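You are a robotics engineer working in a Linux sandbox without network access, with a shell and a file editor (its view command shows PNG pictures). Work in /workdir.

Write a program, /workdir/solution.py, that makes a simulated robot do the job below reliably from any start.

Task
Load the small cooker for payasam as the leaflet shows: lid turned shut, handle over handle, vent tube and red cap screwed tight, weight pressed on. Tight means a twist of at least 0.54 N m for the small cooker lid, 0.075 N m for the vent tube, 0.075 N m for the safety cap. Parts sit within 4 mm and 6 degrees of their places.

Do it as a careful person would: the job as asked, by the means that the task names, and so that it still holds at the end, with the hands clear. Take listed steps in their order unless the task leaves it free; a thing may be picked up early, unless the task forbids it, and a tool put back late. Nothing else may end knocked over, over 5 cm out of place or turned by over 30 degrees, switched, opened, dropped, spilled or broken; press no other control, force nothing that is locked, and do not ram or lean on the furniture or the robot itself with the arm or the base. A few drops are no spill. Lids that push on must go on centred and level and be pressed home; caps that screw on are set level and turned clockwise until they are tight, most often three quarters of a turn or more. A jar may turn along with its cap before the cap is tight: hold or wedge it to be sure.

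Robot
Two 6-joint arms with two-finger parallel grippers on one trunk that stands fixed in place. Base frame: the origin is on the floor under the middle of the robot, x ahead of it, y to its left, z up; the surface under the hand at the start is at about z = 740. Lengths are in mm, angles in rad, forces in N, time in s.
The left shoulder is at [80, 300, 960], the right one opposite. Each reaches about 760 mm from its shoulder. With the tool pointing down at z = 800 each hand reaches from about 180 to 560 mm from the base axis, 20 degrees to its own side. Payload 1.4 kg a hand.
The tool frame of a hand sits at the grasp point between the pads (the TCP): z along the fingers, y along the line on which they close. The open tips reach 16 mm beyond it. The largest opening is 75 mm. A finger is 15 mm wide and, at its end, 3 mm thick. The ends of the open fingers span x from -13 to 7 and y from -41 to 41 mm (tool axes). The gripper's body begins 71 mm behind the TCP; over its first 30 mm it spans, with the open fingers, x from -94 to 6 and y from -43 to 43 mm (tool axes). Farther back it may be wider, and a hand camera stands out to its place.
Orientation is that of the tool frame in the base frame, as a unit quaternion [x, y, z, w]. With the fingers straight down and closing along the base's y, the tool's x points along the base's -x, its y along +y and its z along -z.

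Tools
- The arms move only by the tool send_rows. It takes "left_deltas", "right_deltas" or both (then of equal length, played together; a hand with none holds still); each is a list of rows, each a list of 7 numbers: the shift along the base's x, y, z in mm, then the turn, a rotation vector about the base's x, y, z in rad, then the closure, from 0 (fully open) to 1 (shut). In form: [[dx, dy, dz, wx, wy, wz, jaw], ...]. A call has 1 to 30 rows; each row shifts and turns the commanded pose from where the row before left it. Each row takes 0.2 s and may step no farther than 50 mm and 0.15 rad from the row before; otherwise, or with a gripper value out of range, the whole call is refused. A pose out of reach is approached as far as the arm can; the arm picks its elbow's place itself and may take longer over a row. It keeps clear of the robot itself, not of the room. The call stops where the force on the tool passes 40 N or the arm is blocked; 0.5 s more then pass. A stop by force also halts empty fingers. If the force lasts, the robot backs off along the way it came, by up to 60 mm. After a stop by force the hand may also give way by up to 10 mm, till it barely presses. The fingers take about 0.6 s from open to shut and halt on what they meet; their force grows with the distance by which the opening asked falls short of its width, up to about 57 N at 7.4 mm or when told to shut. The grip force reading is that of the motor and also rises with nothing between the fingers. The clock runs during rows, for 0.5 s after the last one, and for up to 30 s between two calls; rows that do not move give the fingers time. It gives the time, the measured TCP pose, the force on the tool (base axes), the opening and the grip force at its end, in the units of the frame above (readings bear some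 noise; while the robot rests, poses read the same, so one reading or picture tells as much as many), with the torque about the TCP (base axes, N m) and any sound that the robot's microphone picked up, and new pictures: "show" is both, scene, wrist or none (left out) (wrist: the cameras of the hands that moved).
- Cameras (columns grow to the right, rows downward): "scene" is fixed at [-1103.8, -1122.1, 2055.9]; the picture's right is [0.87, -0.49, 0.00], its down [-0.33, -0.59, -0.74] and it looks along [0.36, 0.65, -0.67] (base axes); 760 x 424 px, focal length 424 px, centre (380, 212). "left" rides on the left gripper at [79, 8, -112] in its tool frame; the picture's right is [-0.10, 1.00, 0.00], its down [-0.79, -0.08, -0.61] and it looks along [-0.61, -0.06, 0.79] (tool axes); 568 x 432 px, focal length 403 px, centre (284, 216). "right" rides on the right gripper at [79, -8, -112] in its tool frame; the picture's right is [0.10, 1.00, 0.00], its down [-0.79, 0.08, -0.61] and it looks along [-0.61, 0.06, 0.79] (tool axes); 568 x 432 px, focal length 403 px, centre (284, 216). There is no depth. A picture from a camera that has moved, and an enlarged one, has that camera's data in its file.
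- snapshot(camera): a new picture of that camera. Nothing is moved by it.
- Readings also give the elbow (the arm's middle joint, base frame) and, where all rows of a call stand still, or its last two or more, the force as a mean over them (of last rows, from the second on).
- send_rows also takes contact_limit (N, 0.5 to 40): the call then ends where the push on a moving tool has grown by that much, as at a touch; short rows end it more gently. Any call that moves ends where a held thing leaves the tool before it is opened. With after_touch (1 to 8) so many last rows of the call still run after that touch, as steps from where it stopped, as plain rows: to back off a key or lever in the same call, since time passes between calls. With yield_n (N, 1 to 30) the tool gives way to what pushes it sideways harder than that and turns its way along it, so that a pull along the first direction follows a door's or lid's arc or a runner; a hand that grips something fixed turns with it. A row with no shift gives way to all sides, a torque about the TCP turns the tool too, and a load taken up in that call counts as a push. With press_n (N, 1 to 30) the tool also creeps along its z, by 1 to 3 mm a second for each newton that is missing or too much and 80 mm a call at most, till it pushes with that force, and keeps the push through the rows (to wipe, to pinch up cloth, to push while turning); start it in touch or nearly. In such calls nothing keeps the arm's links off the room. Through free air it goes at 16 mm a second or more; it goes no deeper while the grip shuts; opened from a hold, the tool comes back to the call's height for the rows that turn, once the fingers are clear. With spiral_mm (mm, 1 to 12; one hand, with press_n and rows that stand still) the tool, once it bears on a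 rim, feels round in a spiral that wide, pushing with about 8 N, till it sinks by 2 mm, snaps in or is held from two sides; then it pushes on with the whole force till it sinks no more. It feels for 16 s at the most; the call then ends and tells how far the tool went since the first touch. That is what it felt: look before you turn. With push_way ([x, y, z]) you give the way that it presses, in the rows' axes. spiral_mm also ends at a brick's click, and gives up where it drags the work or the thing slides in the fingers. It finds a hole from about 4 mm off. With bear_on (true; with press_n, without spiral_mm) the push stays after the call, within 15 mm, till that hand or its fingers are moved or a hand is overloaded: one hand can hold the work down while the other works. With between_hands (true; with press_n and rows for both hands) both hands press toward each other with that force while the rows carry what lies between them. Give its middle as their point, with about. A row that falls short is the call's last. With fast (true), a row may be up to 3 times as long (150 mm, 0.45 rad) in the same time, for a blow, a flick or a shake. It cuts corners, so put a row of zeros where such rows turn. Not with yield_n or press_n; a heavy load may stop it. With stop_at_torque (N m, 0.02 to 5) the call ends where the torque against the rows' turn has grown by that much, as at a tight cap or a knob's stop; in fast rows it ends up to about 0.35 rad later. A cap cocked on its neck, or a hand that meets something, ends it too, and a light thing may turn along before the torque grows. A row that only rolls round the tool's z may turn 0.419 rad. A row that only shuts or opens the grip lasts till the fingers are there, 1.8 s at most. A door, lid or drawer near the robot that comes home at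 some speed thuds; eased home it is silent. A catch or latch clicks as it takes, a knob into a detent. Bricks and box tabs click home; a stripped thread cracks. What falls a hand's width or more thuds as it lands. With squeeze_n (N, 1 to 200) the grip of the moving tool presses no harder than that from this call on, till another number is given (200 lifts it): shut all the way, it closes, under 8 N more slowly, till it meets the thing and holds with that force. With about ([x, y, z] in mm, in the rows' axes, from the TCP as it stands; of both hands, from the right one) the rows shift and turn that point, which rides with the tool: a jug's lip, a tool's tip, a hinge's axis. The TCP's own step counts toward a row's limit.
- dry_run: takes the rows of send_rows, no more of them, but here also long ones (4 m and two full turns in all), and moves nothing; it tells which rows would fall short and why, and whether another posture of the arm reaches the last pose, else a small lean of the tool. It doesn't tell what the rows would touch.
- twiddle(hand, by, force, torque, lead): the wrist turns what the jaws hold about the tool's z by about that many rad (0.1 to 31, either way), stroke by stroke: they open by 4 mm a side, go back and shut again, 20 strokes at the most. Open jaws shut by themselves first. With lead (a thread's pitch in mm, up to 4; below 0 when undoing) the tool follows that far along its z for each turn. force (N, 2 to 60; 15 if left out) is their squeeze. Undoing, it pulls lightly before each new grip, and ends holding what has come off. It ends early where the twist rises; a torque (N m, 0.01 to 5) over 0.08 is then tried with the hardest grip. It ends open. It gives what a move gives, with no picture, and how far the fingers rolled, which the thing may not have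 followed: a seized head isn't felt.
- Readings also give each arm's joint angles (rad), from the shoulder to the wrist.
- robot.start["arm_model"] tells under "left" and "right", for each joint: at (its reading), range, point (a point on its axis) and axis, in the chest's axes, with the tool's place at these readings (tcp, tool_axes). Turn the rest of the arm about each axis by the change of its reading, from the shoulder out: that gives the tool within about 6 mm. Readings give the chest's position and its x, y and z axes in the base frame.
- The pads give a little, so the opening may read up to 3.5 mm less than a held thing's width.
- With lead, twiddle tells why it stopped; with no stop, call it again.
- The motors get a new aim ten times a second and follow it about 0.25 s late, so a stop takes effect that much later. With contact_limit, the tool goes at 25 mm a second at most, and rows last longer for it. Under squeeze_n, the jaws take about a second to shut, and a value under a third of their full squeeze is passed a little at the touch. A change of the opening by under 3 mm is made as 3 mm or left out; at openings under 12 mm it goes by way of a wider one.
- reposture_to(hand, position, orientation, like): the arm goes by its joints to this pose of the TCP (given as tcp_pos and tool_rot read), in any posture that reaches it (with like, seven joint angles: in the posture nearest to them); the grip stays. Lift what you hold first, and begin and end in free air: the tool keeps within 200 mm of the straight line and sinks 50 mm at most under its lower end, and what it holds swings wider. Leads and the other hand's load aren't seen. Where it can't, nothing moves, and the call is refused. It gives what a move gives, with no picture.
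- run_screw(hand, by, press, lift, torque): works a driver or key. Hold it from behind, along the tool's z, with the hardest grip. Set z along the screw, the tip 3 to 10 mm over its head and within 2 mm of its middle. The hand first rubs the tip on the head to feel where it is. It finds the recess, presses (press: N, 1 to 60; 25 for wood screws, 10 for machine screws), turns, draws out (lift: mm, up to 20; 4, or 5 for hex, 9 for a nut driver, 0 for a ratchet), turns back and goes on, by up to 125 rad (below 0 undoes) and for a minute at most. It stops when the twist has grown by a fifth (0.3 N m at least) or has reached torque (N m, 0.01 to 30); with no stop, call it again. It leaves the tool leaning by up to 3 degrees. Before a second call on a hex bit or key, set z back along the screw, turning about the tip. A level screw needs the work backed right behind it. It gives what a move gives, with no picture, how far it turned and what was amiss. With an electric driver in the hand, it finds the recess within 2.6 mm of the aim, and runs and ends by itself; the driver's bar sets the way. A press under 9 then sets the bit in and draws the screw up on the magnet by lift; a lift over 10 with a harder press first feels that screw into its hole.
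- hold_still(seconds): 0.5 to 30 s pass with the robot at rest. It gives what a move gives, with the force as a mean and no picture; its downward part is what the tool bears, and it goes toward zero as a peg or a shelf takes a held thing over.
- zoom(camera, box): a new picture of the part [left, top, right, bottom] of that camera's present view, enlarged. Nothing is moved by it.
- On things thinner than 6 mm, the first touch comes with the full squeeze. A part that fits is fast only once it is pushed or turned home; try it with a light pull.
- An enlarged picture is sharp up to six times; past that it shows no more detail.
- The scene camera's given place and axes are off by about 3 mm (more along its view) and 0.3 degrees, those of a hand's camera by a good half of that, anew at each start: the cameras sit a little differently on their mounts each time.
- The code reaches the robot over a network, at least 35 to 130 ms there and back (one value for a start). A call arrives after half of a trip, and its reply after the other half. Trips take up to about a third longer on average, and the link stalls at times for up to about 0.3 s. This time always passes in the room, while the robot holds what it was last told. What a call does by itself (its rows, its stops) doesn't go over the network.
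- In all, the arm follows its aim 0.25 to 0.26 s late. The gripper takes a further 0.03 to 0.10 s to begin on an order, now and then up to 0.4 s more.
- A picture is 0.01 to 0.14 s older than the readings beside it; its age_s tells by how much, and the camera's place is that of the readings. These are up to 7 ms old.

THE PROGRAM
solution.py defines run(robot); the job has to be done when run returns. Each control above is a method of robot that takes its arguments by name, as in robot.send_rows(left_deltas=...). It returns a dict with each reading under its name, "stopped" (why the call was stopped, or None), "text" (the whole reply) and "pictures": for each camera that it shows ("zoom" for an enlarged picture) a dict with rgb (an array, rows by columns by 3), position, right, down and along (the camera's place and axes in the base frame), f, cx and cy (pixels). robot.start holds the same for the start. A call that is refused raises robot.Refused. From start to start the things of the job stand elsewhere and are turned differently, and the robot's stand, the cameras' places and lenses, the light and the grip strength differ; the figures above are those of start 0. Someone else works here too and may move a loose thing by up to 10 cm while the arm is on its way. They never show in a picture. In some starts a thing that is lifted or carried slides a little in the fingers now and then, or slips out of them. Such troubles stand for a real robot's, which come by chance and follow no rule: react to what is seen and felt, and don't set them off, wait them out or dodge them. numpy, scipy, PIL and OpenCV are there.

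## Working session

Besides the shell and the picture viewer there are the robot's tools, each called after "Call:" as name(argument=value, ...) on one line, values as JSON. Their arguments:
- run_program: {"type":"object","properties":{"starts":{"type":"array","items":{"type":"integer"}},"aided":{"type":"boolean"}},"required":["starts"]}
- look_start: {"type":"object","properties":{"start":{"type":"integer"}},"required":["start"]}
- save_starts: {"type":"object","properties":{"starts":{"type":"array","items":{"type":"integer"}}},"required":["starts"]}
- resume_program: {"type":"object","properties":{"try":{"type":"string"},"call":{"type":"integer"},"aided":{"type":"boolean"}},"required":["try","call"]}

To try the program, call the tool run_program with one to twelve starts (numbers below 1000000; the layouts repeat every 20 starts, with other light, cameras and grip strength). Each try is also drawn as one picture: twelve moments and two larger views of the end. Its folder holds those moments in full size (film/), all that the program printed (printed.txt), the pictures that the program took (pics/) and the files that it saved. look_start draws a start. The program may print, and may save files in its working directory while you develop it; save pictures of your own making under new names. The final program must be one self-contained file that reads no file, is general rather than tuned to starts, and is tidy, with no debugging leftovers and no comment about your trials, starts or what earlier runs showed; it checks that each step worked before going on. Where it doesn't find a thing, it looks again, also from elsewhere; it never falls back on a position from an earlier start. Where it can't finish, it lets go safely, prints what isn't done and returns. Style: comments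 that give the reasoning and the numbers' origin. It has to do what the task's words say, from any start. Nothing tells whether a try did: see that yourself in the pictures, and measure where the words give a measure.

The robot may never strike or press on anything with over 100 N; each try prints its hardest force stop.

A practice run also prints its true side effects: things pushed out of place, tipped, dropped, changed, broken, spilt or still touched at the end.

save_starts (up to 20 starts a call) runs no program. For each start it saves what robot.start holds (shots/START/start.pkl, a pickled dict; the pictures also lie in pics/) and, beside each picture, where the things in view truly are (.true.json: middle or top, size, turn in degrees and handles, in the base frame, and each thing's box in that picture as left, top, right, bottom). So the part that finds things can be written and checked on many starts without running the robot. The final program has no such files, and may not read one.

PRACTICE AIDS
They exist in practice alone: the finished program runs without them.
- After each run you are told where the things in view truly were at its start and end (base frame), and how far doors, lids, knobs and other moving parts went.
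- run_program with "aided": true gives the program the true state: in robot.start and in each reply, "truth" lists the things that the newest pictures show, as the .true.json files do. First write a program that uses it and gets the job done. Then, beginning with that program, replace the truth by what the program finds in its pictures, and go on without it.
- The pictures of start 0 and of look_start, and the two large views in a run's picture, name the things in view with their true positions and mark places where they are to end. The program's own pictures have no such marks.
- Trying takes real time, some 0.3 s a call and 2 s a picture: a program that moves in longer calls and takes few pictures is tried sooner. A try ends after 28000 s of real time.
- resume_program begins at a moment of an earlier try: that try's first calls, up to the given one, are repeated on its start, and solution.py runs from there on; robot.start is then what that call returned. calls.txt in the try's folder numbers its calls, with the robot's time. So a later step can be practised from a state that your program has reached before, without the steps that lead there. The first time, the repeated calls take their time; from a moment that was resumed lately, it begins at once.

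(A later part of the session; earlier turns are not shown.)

```bash
cd /workdir && ls && wc -l src/*.py exp/*.py tools/*.py && cat mk.sh last.sh && cat src/10_geom.py src/20_arm.py
```

```text
__pycache__
exp
last.sh
mk.sh
pics
runs
shots
solution.py
src
start0
tab.py
tools
   128 src/10_geom.py
   188 src/20_arm.py
   209 src/30_vision.py
   108 src/40_calib.py
   154 src/45_space.py
   113 src/50_parts.py
   156 src/55_finding.py
    78 exp/base0.py
   125 exp/common.py
    30 exp/d1.py
    23 exp/e1.py
    12 exp/e10.py
    17 exp/e11.py
     9 exp/e12.py
    29 exp/e13.py
    35 exp/e14.py
    21 exp/e15.py
    38 exp/e2.py
    12 exp/e3.py
    23 exp/e4.py
    13 exp/e5.py
    25 exp/e6.py
    18 exp/e7.py
    18 exp/e8.py
    14 exp/e9.py
    24 exp/logger.py
     1 exp/truths.py
    45 tools/ba.py
    22 tools/dev.py
    26 tools/dims.py
    16 tools/errm.py
     7 tools/errm2.py
    24 tools/errm3.py
    55 tools/full.py
    19 tools/inpot.py
    27 tools/lay.py
    43 tools/meas.py
     6 tools/offl.py
    10 tools/pics.py
    29 tools/replay.py
    33 tools/rz.py
    47 tools/sfm.py
    30 tools/surv.py
    56 tools/traycal.py
    22 tools/vis.py
  2138 total
#!/bin/bash
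cd /workdir; cat src/*.py exp/logger.py exp/truths.py exp/common.py "$@" > solution.py; python3 -m py_compile solution.py
#!/bin/bash
cd /workdir; d=$(ls -d runs/* | tail -1); echo $d; grep '^#' $d/log.txt | sed 's/  */ /g'| cut -c1-${1:-200}; tail -1 $d/calls.txt; grep -v '^#' $d/log.txt | grep -i 'click\|sound\|hear\|crack\|thud' | sed 's/{.*}//' | cut -c1-300
import cv2
import numpy as np
from numpy.linalg import inv
from scipy.optimize import least_squares
from scipy.spatial.transform import Rotation

DEG = np.pi / 180
UP = np.array([0.0, 0.0, 1.0])
DOWN = np.diag([-1.0, 1.0, -1.0])  # fingers down, closing along y, camera toward the robot
TABLE = 740.0                      # given by the task
TRAY_FLOOR = 744.0


class Trouble(Exception):
    """A step did not come off; the caller may look again and retry."""


# ---------------------------------------------------------------- geometry

def rot(vector):
    """Rotation matrix of a rotation vector (Rodrigues' formula)."""
    return cv2.Rodrigues(np.asarray(vector, float).reshape(3, 1))[0]


def rotvec(R):
    return Rotation.from_matrix(R).as_rotvec()


def axis_turn(axis, a):
    a = np.asarray(a, float)
    i, j = (axis + 1) % 3, (axis + 2) % 3
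    R = np.zeros(a.shape + (3, 3))
    R[..., axis, axis] = 1
    R[..., i, i] = R[..., j, j] = np.cos(a)
    R[..., j, i], R[..., i, j] = np.sin(a), -np.sin(a)
    return R


def Rx(a):
    return axis_turn(0, a)


def Ry(a):
    return axis_turn(1, a)


def Rz(a):
    return axis_turn(2, a)


def pose(R=np.eye(3), p=(0, 0, 0)):
    """A 4 x 4 pose. Like most functions here it also takes whole stacks."""
    T = np.zeros(np.broadcast_shapes(np.shape(R)[:-2], np.shape(p)[:-1]) + (4, 4))
    T[..., :3, :3], T[..., :3, 3], T[..., 3, 3] = R, p, 1
    return T


def at(x=0.0, y=0.0, z=0.0):
    return pose(p=(x, y, z))


def apply(T, points):
    origin = T[:3, 3] if T.ndim == 2 else T[..., None, :3, 3]
    return np.asarray(points, float) @ T[..., :3, :3].swapaxes(-1, -2) + origin


def shifted(T, by):
    return pose(T[..., :3, :3], T[..., :3, 3] + by)


def raised(T, height):
    return shifted(T, UP * height)


def turned(T, vector, about):
    """T turned by a rotation vector about a point."""
    R = rot(vector)
    return pose(R @ T[:3, :3], about + R @ (T[:3, 3] - about))


def norm(v):
    return np.linalg.norm(v, axis=-1)


def unit(v):
    v = np.asarray(v, float)
    return v / np.maximum(norm(v), 1e-9)[..., None]


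def wrap(a):
    return (a + np.pi) % (2 * np.pi) - np.pi


def heading(a):
    """Level unit vector(s) at the angle(s) a."""
    a = np.asarray(a, float)
    return np.stack([np.cos(a), np.sin(a), np.zeros_like(a)], -1)


def bearing(v):
    return np.arctan2(v[..., 1], v[..., 0])


def angle_between(a, b):
    return np.arccos(np.clip((unit(a) * unit(b)).sum(-1), -1, 1))


def swing(a, b):
    """The shortest rotation that takes direction a to direction b."""
    return rot(unit(np.cross(a, b)) * angle_between(a, b))


def gap(A, B):
    """Shift and rotation vector that lead from pose A to pose B."""
    return B[:3, 3] - A[:3, 3], rotvec(B[:3, :3] @ A[:3, :3].T)


def line(A, B, step=30.0, turn=0.1):
    """Poses along the straight way from A (left out) to B."""
    d, w = gap(A, B)
    n = int(max(norm(d) / step, norm(w) / turn)) + 1
    share = np.arange(1, n + 1)[:, None] / n
    return pose(Rotation.from_rotvec(w * share).as_matrix() @ A[:3, :3], A[:3, 3] + d * share)


def grid_of(*ranges):
    """All combinations of the values in the ranges, one array for each range."""
    return [values.ravel() for values in np.meshgrid(*ranges, indexing="ij")]


# ---------------------------------------------------------------- the arms

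# Link lengths and joint ranges as robot.start["arm_model"] gives them. The six angles are
# counted alike for both arms: yaw, shoulder, elbow, wrist pitch, wrist swing, roll.
SHOULDER = {"left": np.array([60.0, 300.0, 960.0]), "right": np.array([60.0, -300.0, 960.0])}
UPPER_ARM, FOREARM, WRIST, ELBOW_ZERO = 264.0, 252.3, 73.9, 0.240
WRIST_IN_TOOL = np.array([-44.0, 0.0, -166.4])
Q_MIN = np.array([-2.58, -1.535, 0.035, -1.535, -1.535, -2.059])
Q_MAX = np.array([2.58, 2.059, 3.054, 1.535, 1.535, 2.059])
FULL_OPENING = 75.0


def links(side, q):
    """Places of the elbow, the wrist's pitch joint and the wrist's centre."""
    yaw, shoulder, elbow, wrist = np.moveaxis(q[..., :4, None], -2, 0)
    out = heading(yaw[..., 0])
    points = [SHOULDER[side] + 20 * out]
    for length, lean in (UPPER_ARM, shoulder), (FOREARM, shoulder + elbow - ELBOW_ZERO), (WRIST, shoulder + elbow + wrist):
        points.append(points[-1] + length * (np.sin(lean) * out + np.cos(lean) * UP))
    return points[1:]


def forward(side, q):
    """Tool pose at the joint angles q."""
    R = Rz(q[..., 0]) @ Ry(q[..., 1:4].sum(-1) - np.pi) @ Rx(q[..., 4]) @ Rz(q[..., 5]) @ DOWN
    return pose(R, links(side, q)[2] - R @ WRIST_IN_TOOL)


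def inverse(side, T):
    """Joint angles for a tool pose. Beyond the reach the elbow angle comes out negative."""
    wrist = T[..., :3, :3] @ WRIST_IN_TOOL + T[..., :3, 3] - SHOULDER[side]
    yaw = bearing(wrist)
    M = Rz(-yaw) @ T[..., :3, :3]
    side_swing = np.arcsin(np.clip(M[..., 1, 2], -1, 1))
    pitch = np.arctan2(-M[..., 0, 2], -M[..., 2, 2])
    roll = bearing((Rx(-side_swing) @ Ry(-pitch) @ M @ DOWN)[..., 0])
    out = norm(wrist[..., :2]) + WRIST * np.sin(pitch) - 20
    up = wrist[..., 2] + WRIST * np.cos(pitch)
    cosine = (out ** 2 + up ** 2 - UPPER_ARM ** 2 - FOREARM ** 2) / (2 * UPPER_ARM * FOREARM)
    bend = np.arccos(np.clip(cosine, -1, 1))
    shoulder = np.arctan2(out, up) - np.arctan2(FOREARM * np.sin(bend), UPPER_ARM + FOREARM * np.cos(bend))
    elbow = bend + ELBOW_ZERO
    return np.stack([yaw, shoulder, np.where(cosine < 0.99, elbow, -cosine),
                     pitch + np.pi - shoulder - elbow, side_swing, roll], -1)


def sag(q):
    """How far the wrist joints give under the hand's own weight (fitted to camera poses)."""
    give = np.zeros_like(q)
    give[..., 3], give[..., 4] = 0.57 * DEG * np.sin(q[..., 1:4].sum(-1)), -0.35 * DEG * np.sin(q[..., 4])
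    return give


def camera_mount(side):
    """The hand camera's nominal pose in the tool frame (from the task's figures)."""
    s = 1 if side == "left" else -1
    u, _, v = np.linalg.svd([[-0.097 * s, -0.7872, -0.609], [0.9953, -0.077 * s, -0.0595 * s],
                             [0, -0.6118, 0.791]])
    return pose(u @ v, [79, 8 * s, -112.3])


class Hand:
    """One arm. Its callers deal in true poses; the errors of the readings are undone here."""

    def __init__(self, rig, side):
        self.rig, self.side = rig, side
        self.offsets = np.zeros(6)   # true joint angles less those read
        self.shift = np.zeros(3)     # what remains of the error of the tool's place
        self.mount = camera_mount(side)
        self.jaw = 0.0
        self.whole = None            # the newest picture that is not enlarged

    def read(self, name):
        return np.array(self.rig.reply[f"{self.side}_{name}"], float)

    @property
    def width(self):
        return float(self.read("gripper_width"))

    @property
    def force(self):
        return self.read("contact_force")

    @property
    def read_pose(self):
        return pose(Rotation.from_quat(self.read("tool_rot")).as_matrix(), self.read("tcp_pos"))

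    @property
    def joints(self):
        return inverse(self.side, self.read_pose)

    @property
    def tool(self):
        return self.tool_at(self.joints)

    def tool_at(self, q):
        return shifted(forward(self.side, q + self.offsets + sag(q)), self.shift)

    def joints_for(self, T):
        q = inverse(self.side, shifted(T, -self.shift)) - self.offsets
        return q - sag(q)

    def margin(self, T):
        """Least distance (rad) of a joint from its stop at the pose T; negative if out of reach."""
        q = self.joints_for(T)
        return np.minimum(q - Q_MIN, Q_MAX - q).min(-1)

    def rows(self, path):
        """Rows that lead from the present readings through the true poses of path."""
        rows, last = [], self.read_pose
        for T in path:
            for step in line(last, forward(self.side, self.joints_for(T)), 48.0, 0.145):
                rows.append([*np.concatenate(gap(last, step)).tolist(), self.jaw])
                last = step
        return rows

    def send(self, rows, **options):
        """Plays rows; gives the reason why they were cut short, or None."""
        for k in range(0, len(rows), 30):
            reply = self.rig.call("send_rows", **{self.side + "_deltas": rows[k:k + 30]}, **options)
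            if reply["stopped"] or "out of reach" in reply["text"]:
                return reply["stopped"] or "out of reach"
        return None

    def rest(self, rows=1):
        return [[0.0] * 6 + [self.jaw]] * rows

    def follow(self, path, **options):
        return self.send(self.rows(path), **options)

    def move(self, T, step=30.0, **options):
        return self.follow(line(self.tool, T, step), **options)

    def settle(self, T, within=0.5, tries=5):
        """Friction leaves the arm a millimetre or two off its aim: nudge it until it reads right."""
        for _ in range(tries):
            d, w = gap(self.tool, T)
            if norm(d) < within and norm(w) < within * DEG:
                break
            self.follow([T])
        return norm(gap(self.tool, T)[0])

    def open_to(self, width):
        self.jaw = float(np.clip(1 - width / FULL_OPENING, 0, 1))
        self.send(self.rest())

    def grip(self, force=200):
        self.jaw = 1.0
        self.send(self.rest(3), squeeze_n=force)
        return self.width

    def look(self):
        self.whole = self.rig.picture("snapshot", camera=self.side)
        return View(self, self.whole)

    def zoom(self, centre, radius):
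        """An enlarged view of a ball in space; six times is as far as the detail goes."""
        local = apply(inv(self.tool @ self.mount), centre)
        whole = self.whole
        rows, columns = whole["rgb"].shape[:2]
        half = np.clip(whole["f"] * radius / local[2], rows / 12, rows / 2) * np.array([columns / rows, 1])
        middle = np.clip(whole["f"] * local[:2] / local[2] + [whole["cx"], whole["cy"]], half, [columns, rows] - half)
        box = [int(round(v)) for v in (*(middle - half), *(middle + half))]
        return View(self, self.rig.picture("zoom", camera=self.side, box=box))


class Rig:
    """The robot with its newest readings."""

    def __init__(self, robot):
        self.robot, self.reply = robot, robot.start
        self.left, self.right = Hand(self, "left"), Hand(self, "right")
        self.hands = (self.left, self.right)

    def call(self, control, **arguments):
        self.reply = getattr(self.robot, control)(**arguments)
        return self.reply

    def picture(self, control, **arguments):
        reply = getattr(self.robot, control)(**arguments)
        if "left_tcp_pos" in reply:
            self.reply = reply
        return reply["pictures"]["zoom" if control == "zoom" else arguments["camera"]]

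    def other(self, hand):
        return self.right if hand is self.left else self.left
```

```bash
cd /workdir && cat src/30_vision.py src/40_calib.py
```

```text
# ---------------------------------------------------------------- pictures

# A finger's outline as the hand camera sees it, in the tool frame with y counted from the pad:
# up the front edge on the outside, and up the back edge on the inside.
FINGER_FRONT = np.array([[7, 3.1, 10], [7, 4.2, 3.7], [7, 6, -4.9], [7, 8.4, -16], [7, 13, -25], [7, 16, -34],
                         [7, 19, -40], [7, 21.5, -48], [7, 23, -53], [7, 23, -71]], float)
FINGER_BACK = np.array([[3, 0, 16.4], [-7, 0, 14], [-12.7, 0, 8.6], [-19, 0, 0], [-25, 0, -13], [-33, 0, -26],
                        [-45, 0, -42], [-60, 0, -60]], float)
RACK_ROW = 332  # the gripper's body fills the picture below this row


def sample(image, uv):
    """Bilinear lookup at points (..., 2); zero outside the image."""
    flat = np.asarray(uv, np.float32).reshape(-1, 2)
    padded = np.zeros((-(-len(flat) // 1024) * 1024, 2), np.float32)
    padded[:len(flat)] = flat
    out = cv2.remap(image, padded.reshape(-1, 1024, 2), None, cv2.INTER_LINEAR)
    return out.reshape((-1,) + image.shape[2:])[:len(flat)].reshape(np.shape(uv)[:-1] + image.shape[2:])


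def blurred(image, sigma):
    return cv2.GaussianBlur(image, (0, 0), sigma)


class View:
    """A hand camera's picture with the joint angles at which it was taken."""

    def __init__(self, hand, picture):
        self.hand, self.joints, self.opening = hand, hand.joints, hand.width
        self.rgb = picture["rgb"].astype(np.float32)
        self.f, self.centre = picture["f"], np.array([picture["cx"], picture["cy"]]) - 0.5
        self.whole = hand.whole
        # The square root evens out edges in light and shade.
        root = np.sqrt(blurred(self.rgb, 0.7) + 4)
        self.slope = np.concatenate([cv2.Scharr(root, -1, 1, 0), cv2.Scharr(root, -1, 0, 1)], 2) / 32
        self._edge_maps = {}
        self.update()

    def update(self):
        """Takes over the hand's newest calibration."""
        self.tool = self.hand.tool_at(self.joints)
        self.camera = self.tool @ self.hand.mount
        self.eye = self.camera[:3, 3]
        self.free = self._not_gripper()

    def _not_gripper(self):
        free = np.ones(self.rgb.shape[:2], np.uint8)
        scale = self.f / self.whole["f"]
        free[max(0, int(self.centre[1] + (RACK_ROW - self.whole["cy"]) * scale)):] = 0
        for s in (1, -1):
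            outline = np.vstack([FINGER_FRONT[::-1], FINGER_BACK, [[7, 0, -71]]]) + [0, self.opening / 2, 0]
            polygon = np.round(self.project(apply(self.tool, outline * [1, s, 1]))).astype(np.int32)
            cv2.fillPoly(free, [polygon], 0)
            cv2.polylines(free, [polygon], True, 0, int(10 * scale))
        free[[0, 1, -2, -1]], free[:, [0, 1, -2, -1]] = 0, 0
        return free.astype(np.float32)

    def project(self, points):
        local = (points - self.eye) @ self.camera[:3, :3]
        return self.f * local[..., :2] / np.maximum(local[..., 2:], 1.0) + self.centre

    def local_rays(self, uv):
        return np.concatenate([(uv - self.centre) / self.f, np.ones(np.shape(uv)[:-1] + (1,))], -1)

    def on_plane(self, uv, z):
        d = self.local_rays(np.asarray(uv, float)) @ self.camera[:3, :3].T
        return self.eye + d * (z - self.eye[2]) / np.minimum(d[..., 2:], -0.02)

    def pixels_per_mm(self, point):
        return self.f / max((point - self.eye) @ self.camera[:3, 2], 1.0)

    def sees(self, points):
        return sample(self.free, self.project(points)) > 0.99

    def greenness(self, sigma=0.8):
        """(G - R) / (G + R): about 0.2 on the trays, -0.16 on the wood and 0 on steel and rubber."""
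        c = blurred(self.rgb, sigma)
        return (c[..., 1] - c[..., 0]) / (c[..., 1] + c[..., 0] + 8)

    def edge_map(self, sigma):
        """Edge strength (0 to 1) times the cosine and sine of twice the edge's angle, blurred."""
        sigma = 2.0 ** round(np.log2(max(sigma, 0.5)))
        if not self._edge_maps:
            gx, gy = self.slope[..., :3], self.slope[..., 3:]
            xx, yy, xy = (gx * gx).sum(2), (gy * gy).sum(2), (gx * gy).sum(2)
            self._edge_maps[0.5] = np.dstack([xx - yy, 2 * xy]) * (self.free / (xx + yy + 0.6))[..., None]
        if sigma not in self._edge_maps:
            self._edge_maps[sigma] = blurred(self._edge_maps[0.5], sigma)
        return self._edge_maps[sigma]

    def agreement(self, points, tangents, blur_mm):
        """How well the picture's edges lie along the given ones, point by point."""
        uv = self.project(points)
        t = unit(self.project(points + tangents) - uv)
        found = sample(self.edge_map(blur_mm * self.pixels_per_mm(points.reshape(-1, 3).mean(0))), uv)
        return found[..., 0] * (t[..., 1] ** 2 - t[..., 0] ** 2) - found[..., 1] * 2 * t[..., 0] * t[..., 1]

    def nearest_edges(self, points, tangents, window):
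        """For each point the edge found across it within window pixels: its place, normal and whether there is one."""
        uv = self.project(points)
        t = unit(self.project(points + tangents) - uv)
        normal = np.stack([t[:, 1], -t[:, 0]], 1)
        steps = np.arange(-window - 0.5, window + 0.75, 0.5)
        across = uv[:, None] + normal[:, None] * steps[:, None]
        gx, gy = (sample(np.ascontiguousarray(self.slope[..., k:k + 3]), across) for k in (0, 3))
        g = cv2.GaussianBlur(norm(gx * normal[:, None, :1] + gy * normal[:, None, 1:]), (3, 1), 0)
        peak = (g[:, 1:-1] > g[:, 2:]) & (g[:, 1:-1] >= g[:, :-2]) & (g[:, 1:-1] > 0.3)
        merit = peak * np.sqrt(g[:, 1:-1]) * np.exp(-(steps[1:-1] / window) ** 2)
        k, rows = merit.argmax(1) + 1, np.arange(len(uv))
        a, b, c = g[rows, k - 1], g[rows, k], g[rows, k + 1]
        offset = steps[k] + 0.25 * (a - c) / np.minimum(a - 2 * b + c, -1e-6)
        return uv + normal * offset[:, None], normal, merit.max(1) > 0


# ---------------------------------------------------------------- fitting shapes to edges
# A shape is a function of the eye's place in the thing's own frame. It gives the points and
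# tangents of the edges seen from there, as an array (n, 2, 3).

def ring(radius, z=0.0, spacing=5.0, centre=(0, 0)):
    a = np.linspace(0, 2 * np.pi, max(24, int(2 * np.pi * radius / spacing)), endpoint=False)
    return np.stack([radius * heading(a) + [*centre, z], heading(a + np.pi / 2)], 1)


def segment(a, b, spacing=4.0):
    a, b = np.array(a, float), np.array(b, float)
    n = max(2, int(norm(b - a) / spacing))
    return np.stack([a + (b - a) * ((np.arange(n) + 0.5) / n)[:, None], np.tile(unit(b - a), (n, 1))], 1)


def polyline(points, spacing=4.0):
    return np.concatenate([segment(a, b, spacing) for a, b in zip(points[:-1], points[1:])])


def seen_edges(shape, view, T, hidden):
    edges = shape(apply(inv(T), view.eye))
    points, tangents = apply(T, edges[:, 0]), edges[:, 1] @ T[:3, :3].T
    keep = view.sees(points)
    if hidden is not None:
        keep &= ~hidden(view, points)
    return points[keep], tangents[keep]


class Fit:
    """A fitted pose, the share of its edges that the pictures bear out, and how many those are."""

    def __init__(self, T, support, count):
        self.T, self.support, self.count = T, support, count
        self.place = T[:3, 3]


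def fit(shape, views, guess, shifts, turns=(0, 0, 0), about=None, hidden=None, grain=0.5, rounds=9):
    """The pose near guess at which the shape's edges lie on those in the views.

    shifts (mm) and turns (degrees, about the point about) tell how far off the guess may be along
    the base's axes. A random search that narrows round by round finds the right edges among
    their neighbours; least squares then finishes. grain is the size of the finest detail in mm.
    """
    about = guess[:3, 3] if about is None else about
    spread = np.maximum(np.concatenate([shifts, np.array(turns) * DEG]), 1e-6)
    random = np.random.default_rng(0)

    def placed(x):
        return shifted(turned(guess, x[3:], about), x[:3])

    x, scatter = np.zeros(6), np.diag(spread)
    for _ in range(rounds):
        T = placed(x)
        trials = x + random.standard_normal((500, 6)) @ scatter.T
        turn = Rotation.from_rotvec(trials[:, 3:]).as_matrix() @ rot(x[3:]).T
        score = -0.002 * ((trials / spread) ** 2).sum(1)
        edges = [(view, *seen_edges(shape, view, T, hidden)) for view in views]
        total = sum(len(points) for _, points, _ in edges)
        if total < 10:
            return Fit(guess, 0.0, 0)
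        stride, blur = total // 250 + 1, grain
        for view, points, tangents in edges:
            if len(points):
                moved = (points[::stride] - about - x[:3]) @ turn.transpose(0, 2, 1) + about + trials[:, None, :3]
                blur = max(grain, 0.25 * np.sqrt(((moved - points[::stride]) ** 2).sum(2).mean()))
                agree = view.agreement(moved, tangents[::stride] @ turn.transpose(0, 2, 1), blur)
                score += agree.sum(1) * stride / total * (blur / grain) ** 0.5
        best = trials[np.argsort(-score)[:25]]
        x = best[:8].mean(0)
        scatter = np.linalg.cholesky(np.cov(best.T) * 1.2 + np.diag((0.02 * spread) ** 2))
        if blur <= grain:
            break

    for window in (2.0, 1.5, 1.2, 1.2):
        normal_matrix, gradient, misses = np.diag(spread ** -2.0), -x / spread ** 2, []
        for view in views:
            points, tangents = seen_edges(shape, view, placed(x), hidden)
            if not len(points):
                continue
            pixel = max(1.0, 0.4 * grain * view.pixels_per_mm(points.mean(0)))
            edge, normal, found = view.nearest_edges(points, tangents, window * pixel)
            uv = view.project(points)
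            miss = np.where(found, ((edge - uv) * normal).sum(1) / pixel, 9.0)
            moves = [np.eye(3)[k] for k in range(3)] + [np.cross(np.eye(3)[k], points - about - x[:3]) for k in range(3)]
            J = np.stack([((view.project(points + 1e-3 * m) - uv) * normal).sum(1) for m in moves], 1) * 1e3 / pixel
            # Neighbouring points err together, so each counts as if it were good to a whole pixel.
            weight = found / (1 + (miss / 0.5) ** 2) ** 2
            normal_matrix += J.T @ (J * weight[:, None])
            gradient += J.T @ (miss * weight)
            misses.append(miss)
        x = x + np.linalg.solve(normal_matrix, gradient)
    hits = np.abs(np.concatenate(misses or [[9.0]])) < 0.6
    return Fit(placed(x), hits.mean(), hits.sum())


# ---------------------------------------------------------------- calibration

TRAY_HALF, TRAY_CORNER, TRAY_RIM = np.array([150.0, 210.0]), 15.0, 750.2
HOME = {"left": np.array([308.0, 300.0, 1010.0]), "right": np.array([308.0, -300.0, 1010.0])}


def tray_outline(view):
    """Rays to the points of a picture where green borders on wood."""
    green = view.greenness()
    contours, _ = cv2.findContours((green > 0.02).astype(np.uint8), cv2.RETR_LIST, cv2.CHAIN_APPROX_NONE)
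    uv = np.concatenate([np.zeros((0, 2))] + [c[::6, 0] for c in contours if len(c) > 60])
    if not len(uv):
        return np.zeros((0, 3))
    inward = unit(sample(np.dstack(np.gradient(blurred(green, 2))[::-1]), uv))
    keep = sample(cv2.erode(view.free, np.ones((9, 9))), uv) > 0.99
    for distance in (3, 12):
        keep &= (sample(green, uv + distance * inward) > 0.1) & (sample(green, uv - 0.8 * distance * inward) < -0.06)
    for _ in range(2):
        rise = np.maximum(sample(green, uv + 0.5 * inward) - sample(green, uv - 0.5 * inward), 0.02)
        uv = uv - inward * np.clip((sample(green, uv) - 0.02) / rise, -1, 1)[:, None]
    return view.local_rays(uv[keep])


def outside_tray(points, tray, inset=0.0):
    """Signed distance of points from the outline of a tray (x, y, yaw), seen from above."""
    local = np.abs((points[..., :2] - tray[:2]) @ Rz(tray[2])[:2, :2]) - (TRAY_HALF - TRAY_CORNER - inset)
    return norm(np.maximum(local, 0)) + np.minimum(local.max(-1), 0) - TRAY_CORNER


def outline_misses(camera, rays, trays):
    """By what angle the rays miss the nearer tray's outline: its rim, or its foot if that shows."""
    d = rays @ camera[:3, :3].T
    rim, foot = ((z - camera[2, 3]) / np.minimum(d[:, 2], -0.05) for z in (TRAY_RIM, TABLE))
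    misses = np.array([np.minimum(outside_tray(camera[:3, 3] + d * rim[:, None], tray) / rim,
                                  outside_tray(camera[:3, 3] + d * foot[:, None], tray, 1.7) / foot) for tray in trays])
    return misses[np.abs(misses).argmin(0), np.arange(len(rays))]


def rough_tray(views, side):
    """Middle of the tray on that hand's side: where a tray's area covers the most green."""
    xs, ys = np.arange(100, 900, 10.0), np.arange(-900, 900, 10.0)
    ground = np.stack([*np.meshgrid(xs, ys, indexing="ij"), np.full((len(xs), len(ys)), TRAY_FLOOR)], -1)
    votes = np.zeros(ground.shape[:2], np.float32)
    for view in views:
        green = sample(view.greenness() * view.free, view.project(ground))
        votes += 1.0 * (green > 0.1) - 1.0 * (green < -0.1)
    cover = cv2.blur(np.sign(votes), (42, 30))
    cover[:, (ys < 0) if side == "left" else (ys > -100)] = 0
    i, j = np.unravel_index(blurred(cover, 1.5).argmax(), cover.shape)
    if cover[i, j] < 0.1:
        raise Trouble(f"no tray in sight on the {side}")
    return np.array([xs[i], ys[j], 0.0])


def calibrate_mount(hand, views):
    """Finds how the camera sits on its mount from where it sees the open fingers."""
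    seen = [FINGER_FRONT[:-1], FINGER_BACK[:3]]
    outline = np.concatenate([polyline((part + [0, FULL_OPENING / 2, 0]) * [1, s, 1], 2.0)
                              for part in seen for s in (1, -1)])
    frames = []
    for view in views:
        frame = View.__new__(View)
        frame.__dict__.update(view.__dict__, camera=hand.mount, eye=hand.mount[:3, 3],
                              free=np.ones_like(view.free), _edge_maps={})
        frames.append(frame)
    found = fit(lambda eye: outline, frames, np.eye(4), (1.2, 1.2, 1.2), (0.1, 0.1, 0.1), about=hand.mount[:3, 3])
    hand.mount = inv(found.T) @ hand.mount
    return found


def calibrate(rig, views, trays):
    """Fits both arms' joint offsets and the trays' places to the outlines in the views.

    Gives the trays and the median miss in pixels. The priors follow the task's words: the wrist
    is off by degrees, the tool's place only by millimetres, least so in the starting posture.
    """
    outlines = [tray_outline(view) for view in views]
    spread = np.array([0.5, 0.5, 0.5, 4, 4, 4]) * DEG
    mounts = [hand.mount for hand in rig.hands]
    homes = [inverse(hand.side, pose(DOWN, HOME[hand.side])) for hand in rig.hands]

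    def take(x):
        for hand, own, mount, home in zip(rig.hands, x[:24].reshape(2, 12), mounts, homes):
            hand.offsets = own[:6] * spread
            hand.shift = HOME[hand.side] - forward(hand.side, home + hand.offsets)[:3, 3] + 2.5 * own[6:9]
            hand.mount = mount @ pose(rot(0.15 * DEG * own[9:]))
        return np.array(trays) + x[24:].reshape(2, 3) * [50, 50, 0.1]

    def misses(x):
        placed = take(x)
        return [view.f * outline_misses(view.hand.tool_at(view.joints) @ view.hand.mount, rays, placed)
                for view, rays in zip(views, outlines)]

    def cost(x, scale):
        # All points of a view share its pose's error, so a view counts as about eight readings.
        robust = [np.sign(m) * np.sqrt(np.log1p((m / scale) ** 2) * 8 / max(len(m), 40)) for m in misses(x)]
        return np.concatenate(robust + [x * min(1.0, 3.0 / scale)])

    x = np.zeros(30)
    for scale in (30, 10, 3, 1):
        x = least_squares(cost, x, args=(scale,), method="lm", max_nfev=8 * 31).x
    worst = max(np.median(np.abs(np.concatenate([m for m, view in zip(misses(x), views) if view.hand is hand])))
                for hand in rig.hands)
    for view in views:
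        view.update()
    return take(x), worst
```

```bash
cd /workdir && cat src/45_space.py src/50_parts.py
```

```text
# ---------------------------------------------------------------- the room that things and hands take

class Ring:
    """A solid of revolution about z between two radii and two heights."""

    def __init__(self, inner, outer, bottom, top, x=0.0):
        self.inner, self.outer, self.bottom, self.top = inner or -outer, outer, bottom, top
        self.foot = np.array([x, 0.0, 0.0])

    def beyond(self, p):
        radius = norm((p - self.foot)[..., :2])
        return np.stack([np.maximum(self.inner - radius, radius - self.outer),
                         np.maximum(self.bottom - p[..., 2], p[..., 2] - self.top)], -1)

    def corners(self):
        return np.concatenate([ring(self.outer, z, 20)[:, 0] + self.foot for z in (self.bottom, self.top)])


class Box:
    def __init__(self, xs, ys, zs):
        self.low, self.high = np.array([xs, ys, zs], float).T

    def beyond(self, p):
        return np.maximum(self.low - p, p - self.high)

    def corners(self):
        return np.stack(grid_of(*(np.linspace(a, b, int((b - a) / 25) + 2) for a, b in zip(self.low, self.high))), 1)


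def distance(solids, T, points):
    """Signed distance of points from solids that stand at the pose T."""
    local = apply(inv(T), points)
    return np.min([norm(np.maximum(d, 0)) + np.minimum(d.max(-1), 0) for d in (s.beyond(local) for s in solids)], 0)


def hand_balls(opening):
    """The hand as balls (x, y, z, radius) in the tool frame.

    A finger is a wedge from its tip to the gripper's body; its faces are sampled without a radius.
    The rest follows the task's figures and the other hand's pictures.
    """
    balls = []
    for z, back, front in [(16.4, -3, 5), (13, -8, 6.5)] + [(z, z - 22, 6.5) for z in range(9, -72, -8)]:
        for x in np.linspace(back, front, int((front - back) / 14) + 2):
            for y in opening / 2 + np.array([0, max(3, 4.7 - 0.3 * z)]):
                balls += [(x, y, z, 0), (x, -y, z, 0)]
    for x, y, z in zip(*grid_of(np.linspace(-91, 3, 7), np.linspace(-40, 40, 6), (-74, -86, -98))):
        if x in (-91, 3) or abs(y) == 40 or z == -74:
            balls.append((x, y, z, 3))
    return np.array(balls + [(-44, 0, -130, 45), (82, 0, -120, 28), (45, 0, -130, 18), (10, 0, -130, 18)])


class Thing:
    """A part with the room it takes. Its frame has the origin in the middle of its underside."""

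    def __init__(self, name, solids, T=None):
        self.name, self.solids, self.T = name, solids, T
        self.corners = np.concatenate([solid.corners() for solid in solids])

    @property
    def place(self):
        return self.T[:3, 3]

    @property
    def yaw(self):
        return bearing(self.T[:3, 0])


ROOMY = 30.0  # more clearance than this is not worth telling apart
# The table, and the robot's own platform, trunk and shoulders as dry_run outlines them.
FIXTURES = [Thing("table", [Box((0, 1200), (-1200, 1200), (640, TABLE))], at()),
            Thing("robot", [Box((-100, 152), (-465, 465), (700, 860)), Box((-100, 80), (-100, 100), (700, 1600))], at()),
            *(Thing("shoulder", [Ring(0, 52, -110, 50)], pose(p=point)) for point in SHOULDER.values())]


def arm_balls(hand, q):
    elbow, pitch, wrist = links(hand.side, q)
    return np.stack([wrist] + [pitch + (elbow - pitch) * share for share in (0, 0.25, 0.5, 0.75, 1)], -2)


def clearance(hand, poses, things, opening=None, load=None):
    """For each tool pose the least distance of arm, hand and load from the things and the other arm.

    load holds the points of a carried thing in the tool frame.
    """
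    balls = hand_balls(hand.width if opening is None else opening)
    if load is not None:
        balls = np.vstack([balls, np.pad(load, ((0, 0), (0, 1)))])
    flat = poses.reshape(-1, 4, 4)
    points = np.concatenate([apply(flat, balls[:, :3]), arm_balls(hand, hand.joints_for(flat))], 1)
    radii = np.concatenate([balls[:, 3], np.full(6, 45.0)])
    least = np.full(len(flat), ROOMY)
    low, high = (points - radii[:, None]).min(1) - ROOMY, (points + radii[:, None]).max(1) + ROOMY
    for thing in things + FIXTURES:
        corners = apply(thing.T, thing.corners)
        near = ((low < corners.max(0)) & (high > corners.min(0))).all(1)
        if near.any():
            least[near] = np.minimum(least[near], (distance(thing.solids, thing.T, points[near]) - radii).min(1))
    other = hand.rig.other(hand)
    theirs = np.vstack([arm_balls(other, other.joints), apply(other.tool, [[-5, 0, -10], [-35, 0, -60], [-44, 0, -110], [70, 0, -120]])])
    between = norm(points[:, ::-5, None] - theirs) - radii[::-5, None] - 55
    return np.minimum(least, between.min((1, 2))).reshape(poses.shape[:-2])


def merit(hand, ways, things, need, ample=10.0, **grip):
    """How good each of the ways (a stack of pose sequences) is: 1 for ample room and reach, -inf if it fails."""
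    margin = hand.margin(ways).min(-1)
    room = np.full(margin.shape, -np.inf)
    reached = margin > 0.04
    if reached.any():
        room[reached] = clearance(hand, ways[reached], things, **grip).min(-1)
    good = 0.4 * np.minimum(margin / 0.25, 1) + 0.6 * np.minimum((room - need) / (ample - need), 1)
    return np.where(room >= need, good, -np.inf)


def by_joints(hand, A, B):
    a, b = hand.joints_for(A), hand.joints_for(B)
    n = int(np.abs(b - a).max() / 0.07) + 1
    return hand.tool_at(a + (b - a) * np.arange(1, n + 1)[:, None] / n)


def lifted(hand, T, z):
    """T raised to the height z and drawn in toward the shoulder as far as the reach demands."""
    inward = unit((SHOULDER[hand.side] - T[:3, 3]) * [1, 1, 0])
    options = shifted(raised(T, max(0, z - T[2, 3])), inward * np.arange(0, 300, 15)[:, None])
    reached = hand.margin(options) > 0.06
    return options[reached.argmax()] if reached.any() else T


def route(hand, goal, things, load=None, level=False):
    """Legs of a free way from the present pose to goal. A level load goes in straight lines only."""
    start = hand.tool
    need = min(15.0, clearance(hand, np.array([start, goal]), things, load=load).min() - 1)
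    ready = pose(DOWN, HOME[hand.side])
    detours = [[]]
    for z in (830, 880, 930, 980, 1030):
        up, over = lifted(hand, start, z), lifted(hand, goal, z)
        detours += [[over], [up], [up, over]]
    if not level:
        detours += [[lifted(hand, start, z), ready, lifted(hand, goal, z)] for z in (0, 880, 980)]
    ways = [lambda A, B: line(A, B, 25.0, 0.08)] + ([] if level else [lambda A, B: by_joints(hand, A, B)])
    for stops in detours:
        legs = []
        for A, B in zip([start] + stops, stops + [goal]):
            free = (leg for leg in (way(A, B) for way in ways)
                    if hand.margin(leg).min() > 0.01 and clearance(hand, leg, things, load=load).min() >= need)
            legs.append(next(free, None))
            if legs[-1] is None:
                break
        else:
            return legs
    raise Trouble(f"no free way for the {hand.side} hand")


# ---------------------------------------------------------------- the parts
# All sizes were measured in calibrated pictures of the parts. Handles point along a part's own x.

COOKER_BORE, COOKER_RIM = 75.0, 122.0
LID_EDGE, STUD_TOP, BOSS_TOP, OUTER_STUD = 17.7, 50.0, 41.5, -52.0
ARROW = 30 * DEG  # the lid's arrow lies this far clockwise of its handle


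def facing(edges, eye, centre=(0, 0)):
    """The part of a ring whose outside is turned to the eye."""
    return edges[((edges[:, 0, :2] - centre) * (eye - edges[:, 0])[:, :2]).sum(1) > 0]


def handle_outline(eye, root, bottom, top, rounding=3.5):
    """The two long outlines of a handle: a waisted bar with rounded corners."""
    x = np.arange(root + 4, 180, 3.0)
    half = np.interp(x, (root, 130, 180), (15.0, 11.0, 13.0))
    sides = []
    for s in (1, -1):
        outward = unit(s * np.array([0, eye[2] - top, s * 12 - eye[1]]))
        height = top - rounding if outward[2] > 0 else bottom + rounding
        points = np.stack([x, s * (half - rounding), np.full(len(x), height)], 1) + rounding * outward
        sides.append(np.stack([points, unit(np.gradient(points, axis=0))], 1))
    return np.concatenate(sides)


def cooker_shape(eye):
    flange = ring(86.5, COOKER_RIM, 4.0)
    from_lug = np.abs(bearing(flange[:, 0]) / DEG % 60 - 30)
    flange[from_lug < 10, 0, :2] *= 89 / 86.5
    return np.concatenate([ring(COOKER_BORE, COOKER_RIM, 4.0), flange[np.abs(from_lug - 10) > 1.5],
                           handle_outline(eye, 78, 85, 100)])


def lid_shape(eye):
    arrow = apply(pose(Rz(-ARROW)), [[92.4, 0, 17.7], [81, 6.9, 20.8], [81, -6.9, 20.8], [92.4, 0, 17.7]])
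    return np.concatenate([ring(93.2, LID_EDGE, 4.0), handle_outline(eye, 94, 3, 17), polyline(arrow, 1.5),
                           *(ring(radius, z, 2.0, (x, 0)) for x in (0, OUTER_STUD)
                             for radius, z in ((10.5, BOSS_TOP), (4, STUD_TOP)))])


def rims(*circles):
    edges = np.concatenate([ring(radius, z, 3.0) for radius, z in circles])
    return lambda eye: edges


def lathe(profile, creases):
    """The shape of a solid turned part: the outline of its profile (radius, z) and the circles at its creases."""
    radii, heights = np.array(profile, float).T
    circles = np.concatenate([ring(radius, z, 1.2) for radius, z in creases])
    z = np.arange(0.4, heights[-1], 0.8)
    r = np.interp(z, heights, radii)
    slope = (np.interp(z + 0.01, heights, radii) - r) / 0.01

    def shape(eye):
        # The outline runs where the surface's normal is square to the line of sight.
        cosine = (r + slope * (eye[2] - z)) / max(norm(eye[:2]), 1e-6)
        on = np.abs(cosine) < 0.98
        edges = [circles]
        for s in (1, -1):
            out = heading(bearing(eye) + s * np.arccos(cosine[on]))
            edges.append(np.stack([out * r[on, None] + UP * z[on, None], unit(out * slope[on, None] + UP)], 1))
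        edges = np.concatenate(edges)
        ray = edges[:, :1] + unit(eye - edges[:, :1]) * np.geomspace(0.6, 40, 24)[:, None]
        inside = norm(ray[..., :2]) < np.interp(ray[..., 2], heights, radii, -1, -1) - 0.15
        return edges[~inside.any(1)]
    return shape


class Part(Thing):
    """A thing of the job. circles are the rims (radius, z) by which a large part is told from above."""

    def __init__(self, name, solids, shape=None, circles=(), face=None):
        super().__init__(name, solids)
        self.shape, self.circles, self.face = shape or rims(*circles), circles, face
        self.height, self.radius = self.corners[:, 2].max(), solids[0].outer
        self.small, self.handled = not circles, self.corners[:, 0].max() > 100

    @property
    def middle(self):
        return apply(self.T, UP * (self.height / 2 if self.small else self.circles[0][1]))


def make_parts():
    def pan(name, face):
        return Part(name, [Ring(52, 54.5, 4, 36), Ring(0, 54, 0, 24)], circles=[(53.9, 36), (51.4, 36)], face=face)

    def stud(x):
        return [Ring(0, 10, 0, BOSS_TOP, x), Ring(0, 4, 0, STUD_TOP, x)]

    return (
        Part("cooker", [Ring(COOKER_BORE, 89, 118, COOKER_RIM), Ring(COOKER_BORE, 78, 0, COOKER_RIM), Ring(0, 78, 0, 4),
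                        Box((78, 190), (-15, 15), (85, 100)), Box((-105, -78), (-25, 25), (85, 102))],
             cooker_shape, [(COOKER_BORE, COOKER_RIM), (87, COOKER_RIM)]),
        Part("grid", [Ring(57, 60, 8, 18), Ring(0, 60, 7, 11), Ring(0, 52, 0, 8)],
             circles=[(60.5, 18), (57.5, 18)], face="holed"),
        pan("dal pan", "yellow"),
        pan("jaggery pan", "brown"),
        Part("pan cover", [Ring(0, 56, 0, 10), Ring(0, 30, 0, 12), Ring(0, 10, 12, 26)],
             rims((56.7, 9), (9.9, 23.6)), [(56.7, 9)], face="plain"),
        Part("gasket", [Ring(70, 85, 5, 10.5), Ring(70, 73, 0, 5)], rims((85.1, 10.5), (70.1, 10.5), (70.3, 0)),
             [(85, 10.5), (70, 10.5)]),
        Part("lid", [Ring(0, 93, 0, 18), Ring(0, 75, 0, 28), Ring(0, 45, 0, 36), *stud(0), *stud(OUTER_STUD),
                     Box((93, 190), (-15, 15), (3, 17))], lid_shape, [(93, LID_EDGE)], "plain"),
        Part("vent tube", [Ring(0, 10, 0, 13), Ring(0, 7, 13, 18), Ring(0, 4, 18, 32)],
             lathe([(10, 0), (10, 13), (7, 14.2), (7, 18), (4, 18.01), (4, 30), (2.7, 32)],
                   [(10, 0), (5, 0), (10, 13), (7, 14.2), (7, 18), (2.7, 32), (1.3, 32)])),
        Part("red cap", [Ring(0, 10, 0, 15)], lathe([(10, 0), (10, 12.5), (9, 15)], [(10, 0), (9, 15)]), face="red"),
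        Part("weight", [Ring(0, 12.5, 0, 21), Ring(0, 11.4, 21, 35)],
             lathe([(12.5, 0), (12.5, 19.3), (12, 20.5), (10.8, 21), (6.3, 21.01), (11.4, 26), (11.4, 32.3), (10.6, 34.1),
                    (8.8, 34.9)], [(12.5, 0), (11.2, 21), (11.4, 26), (9.2, 34.9)])))
```

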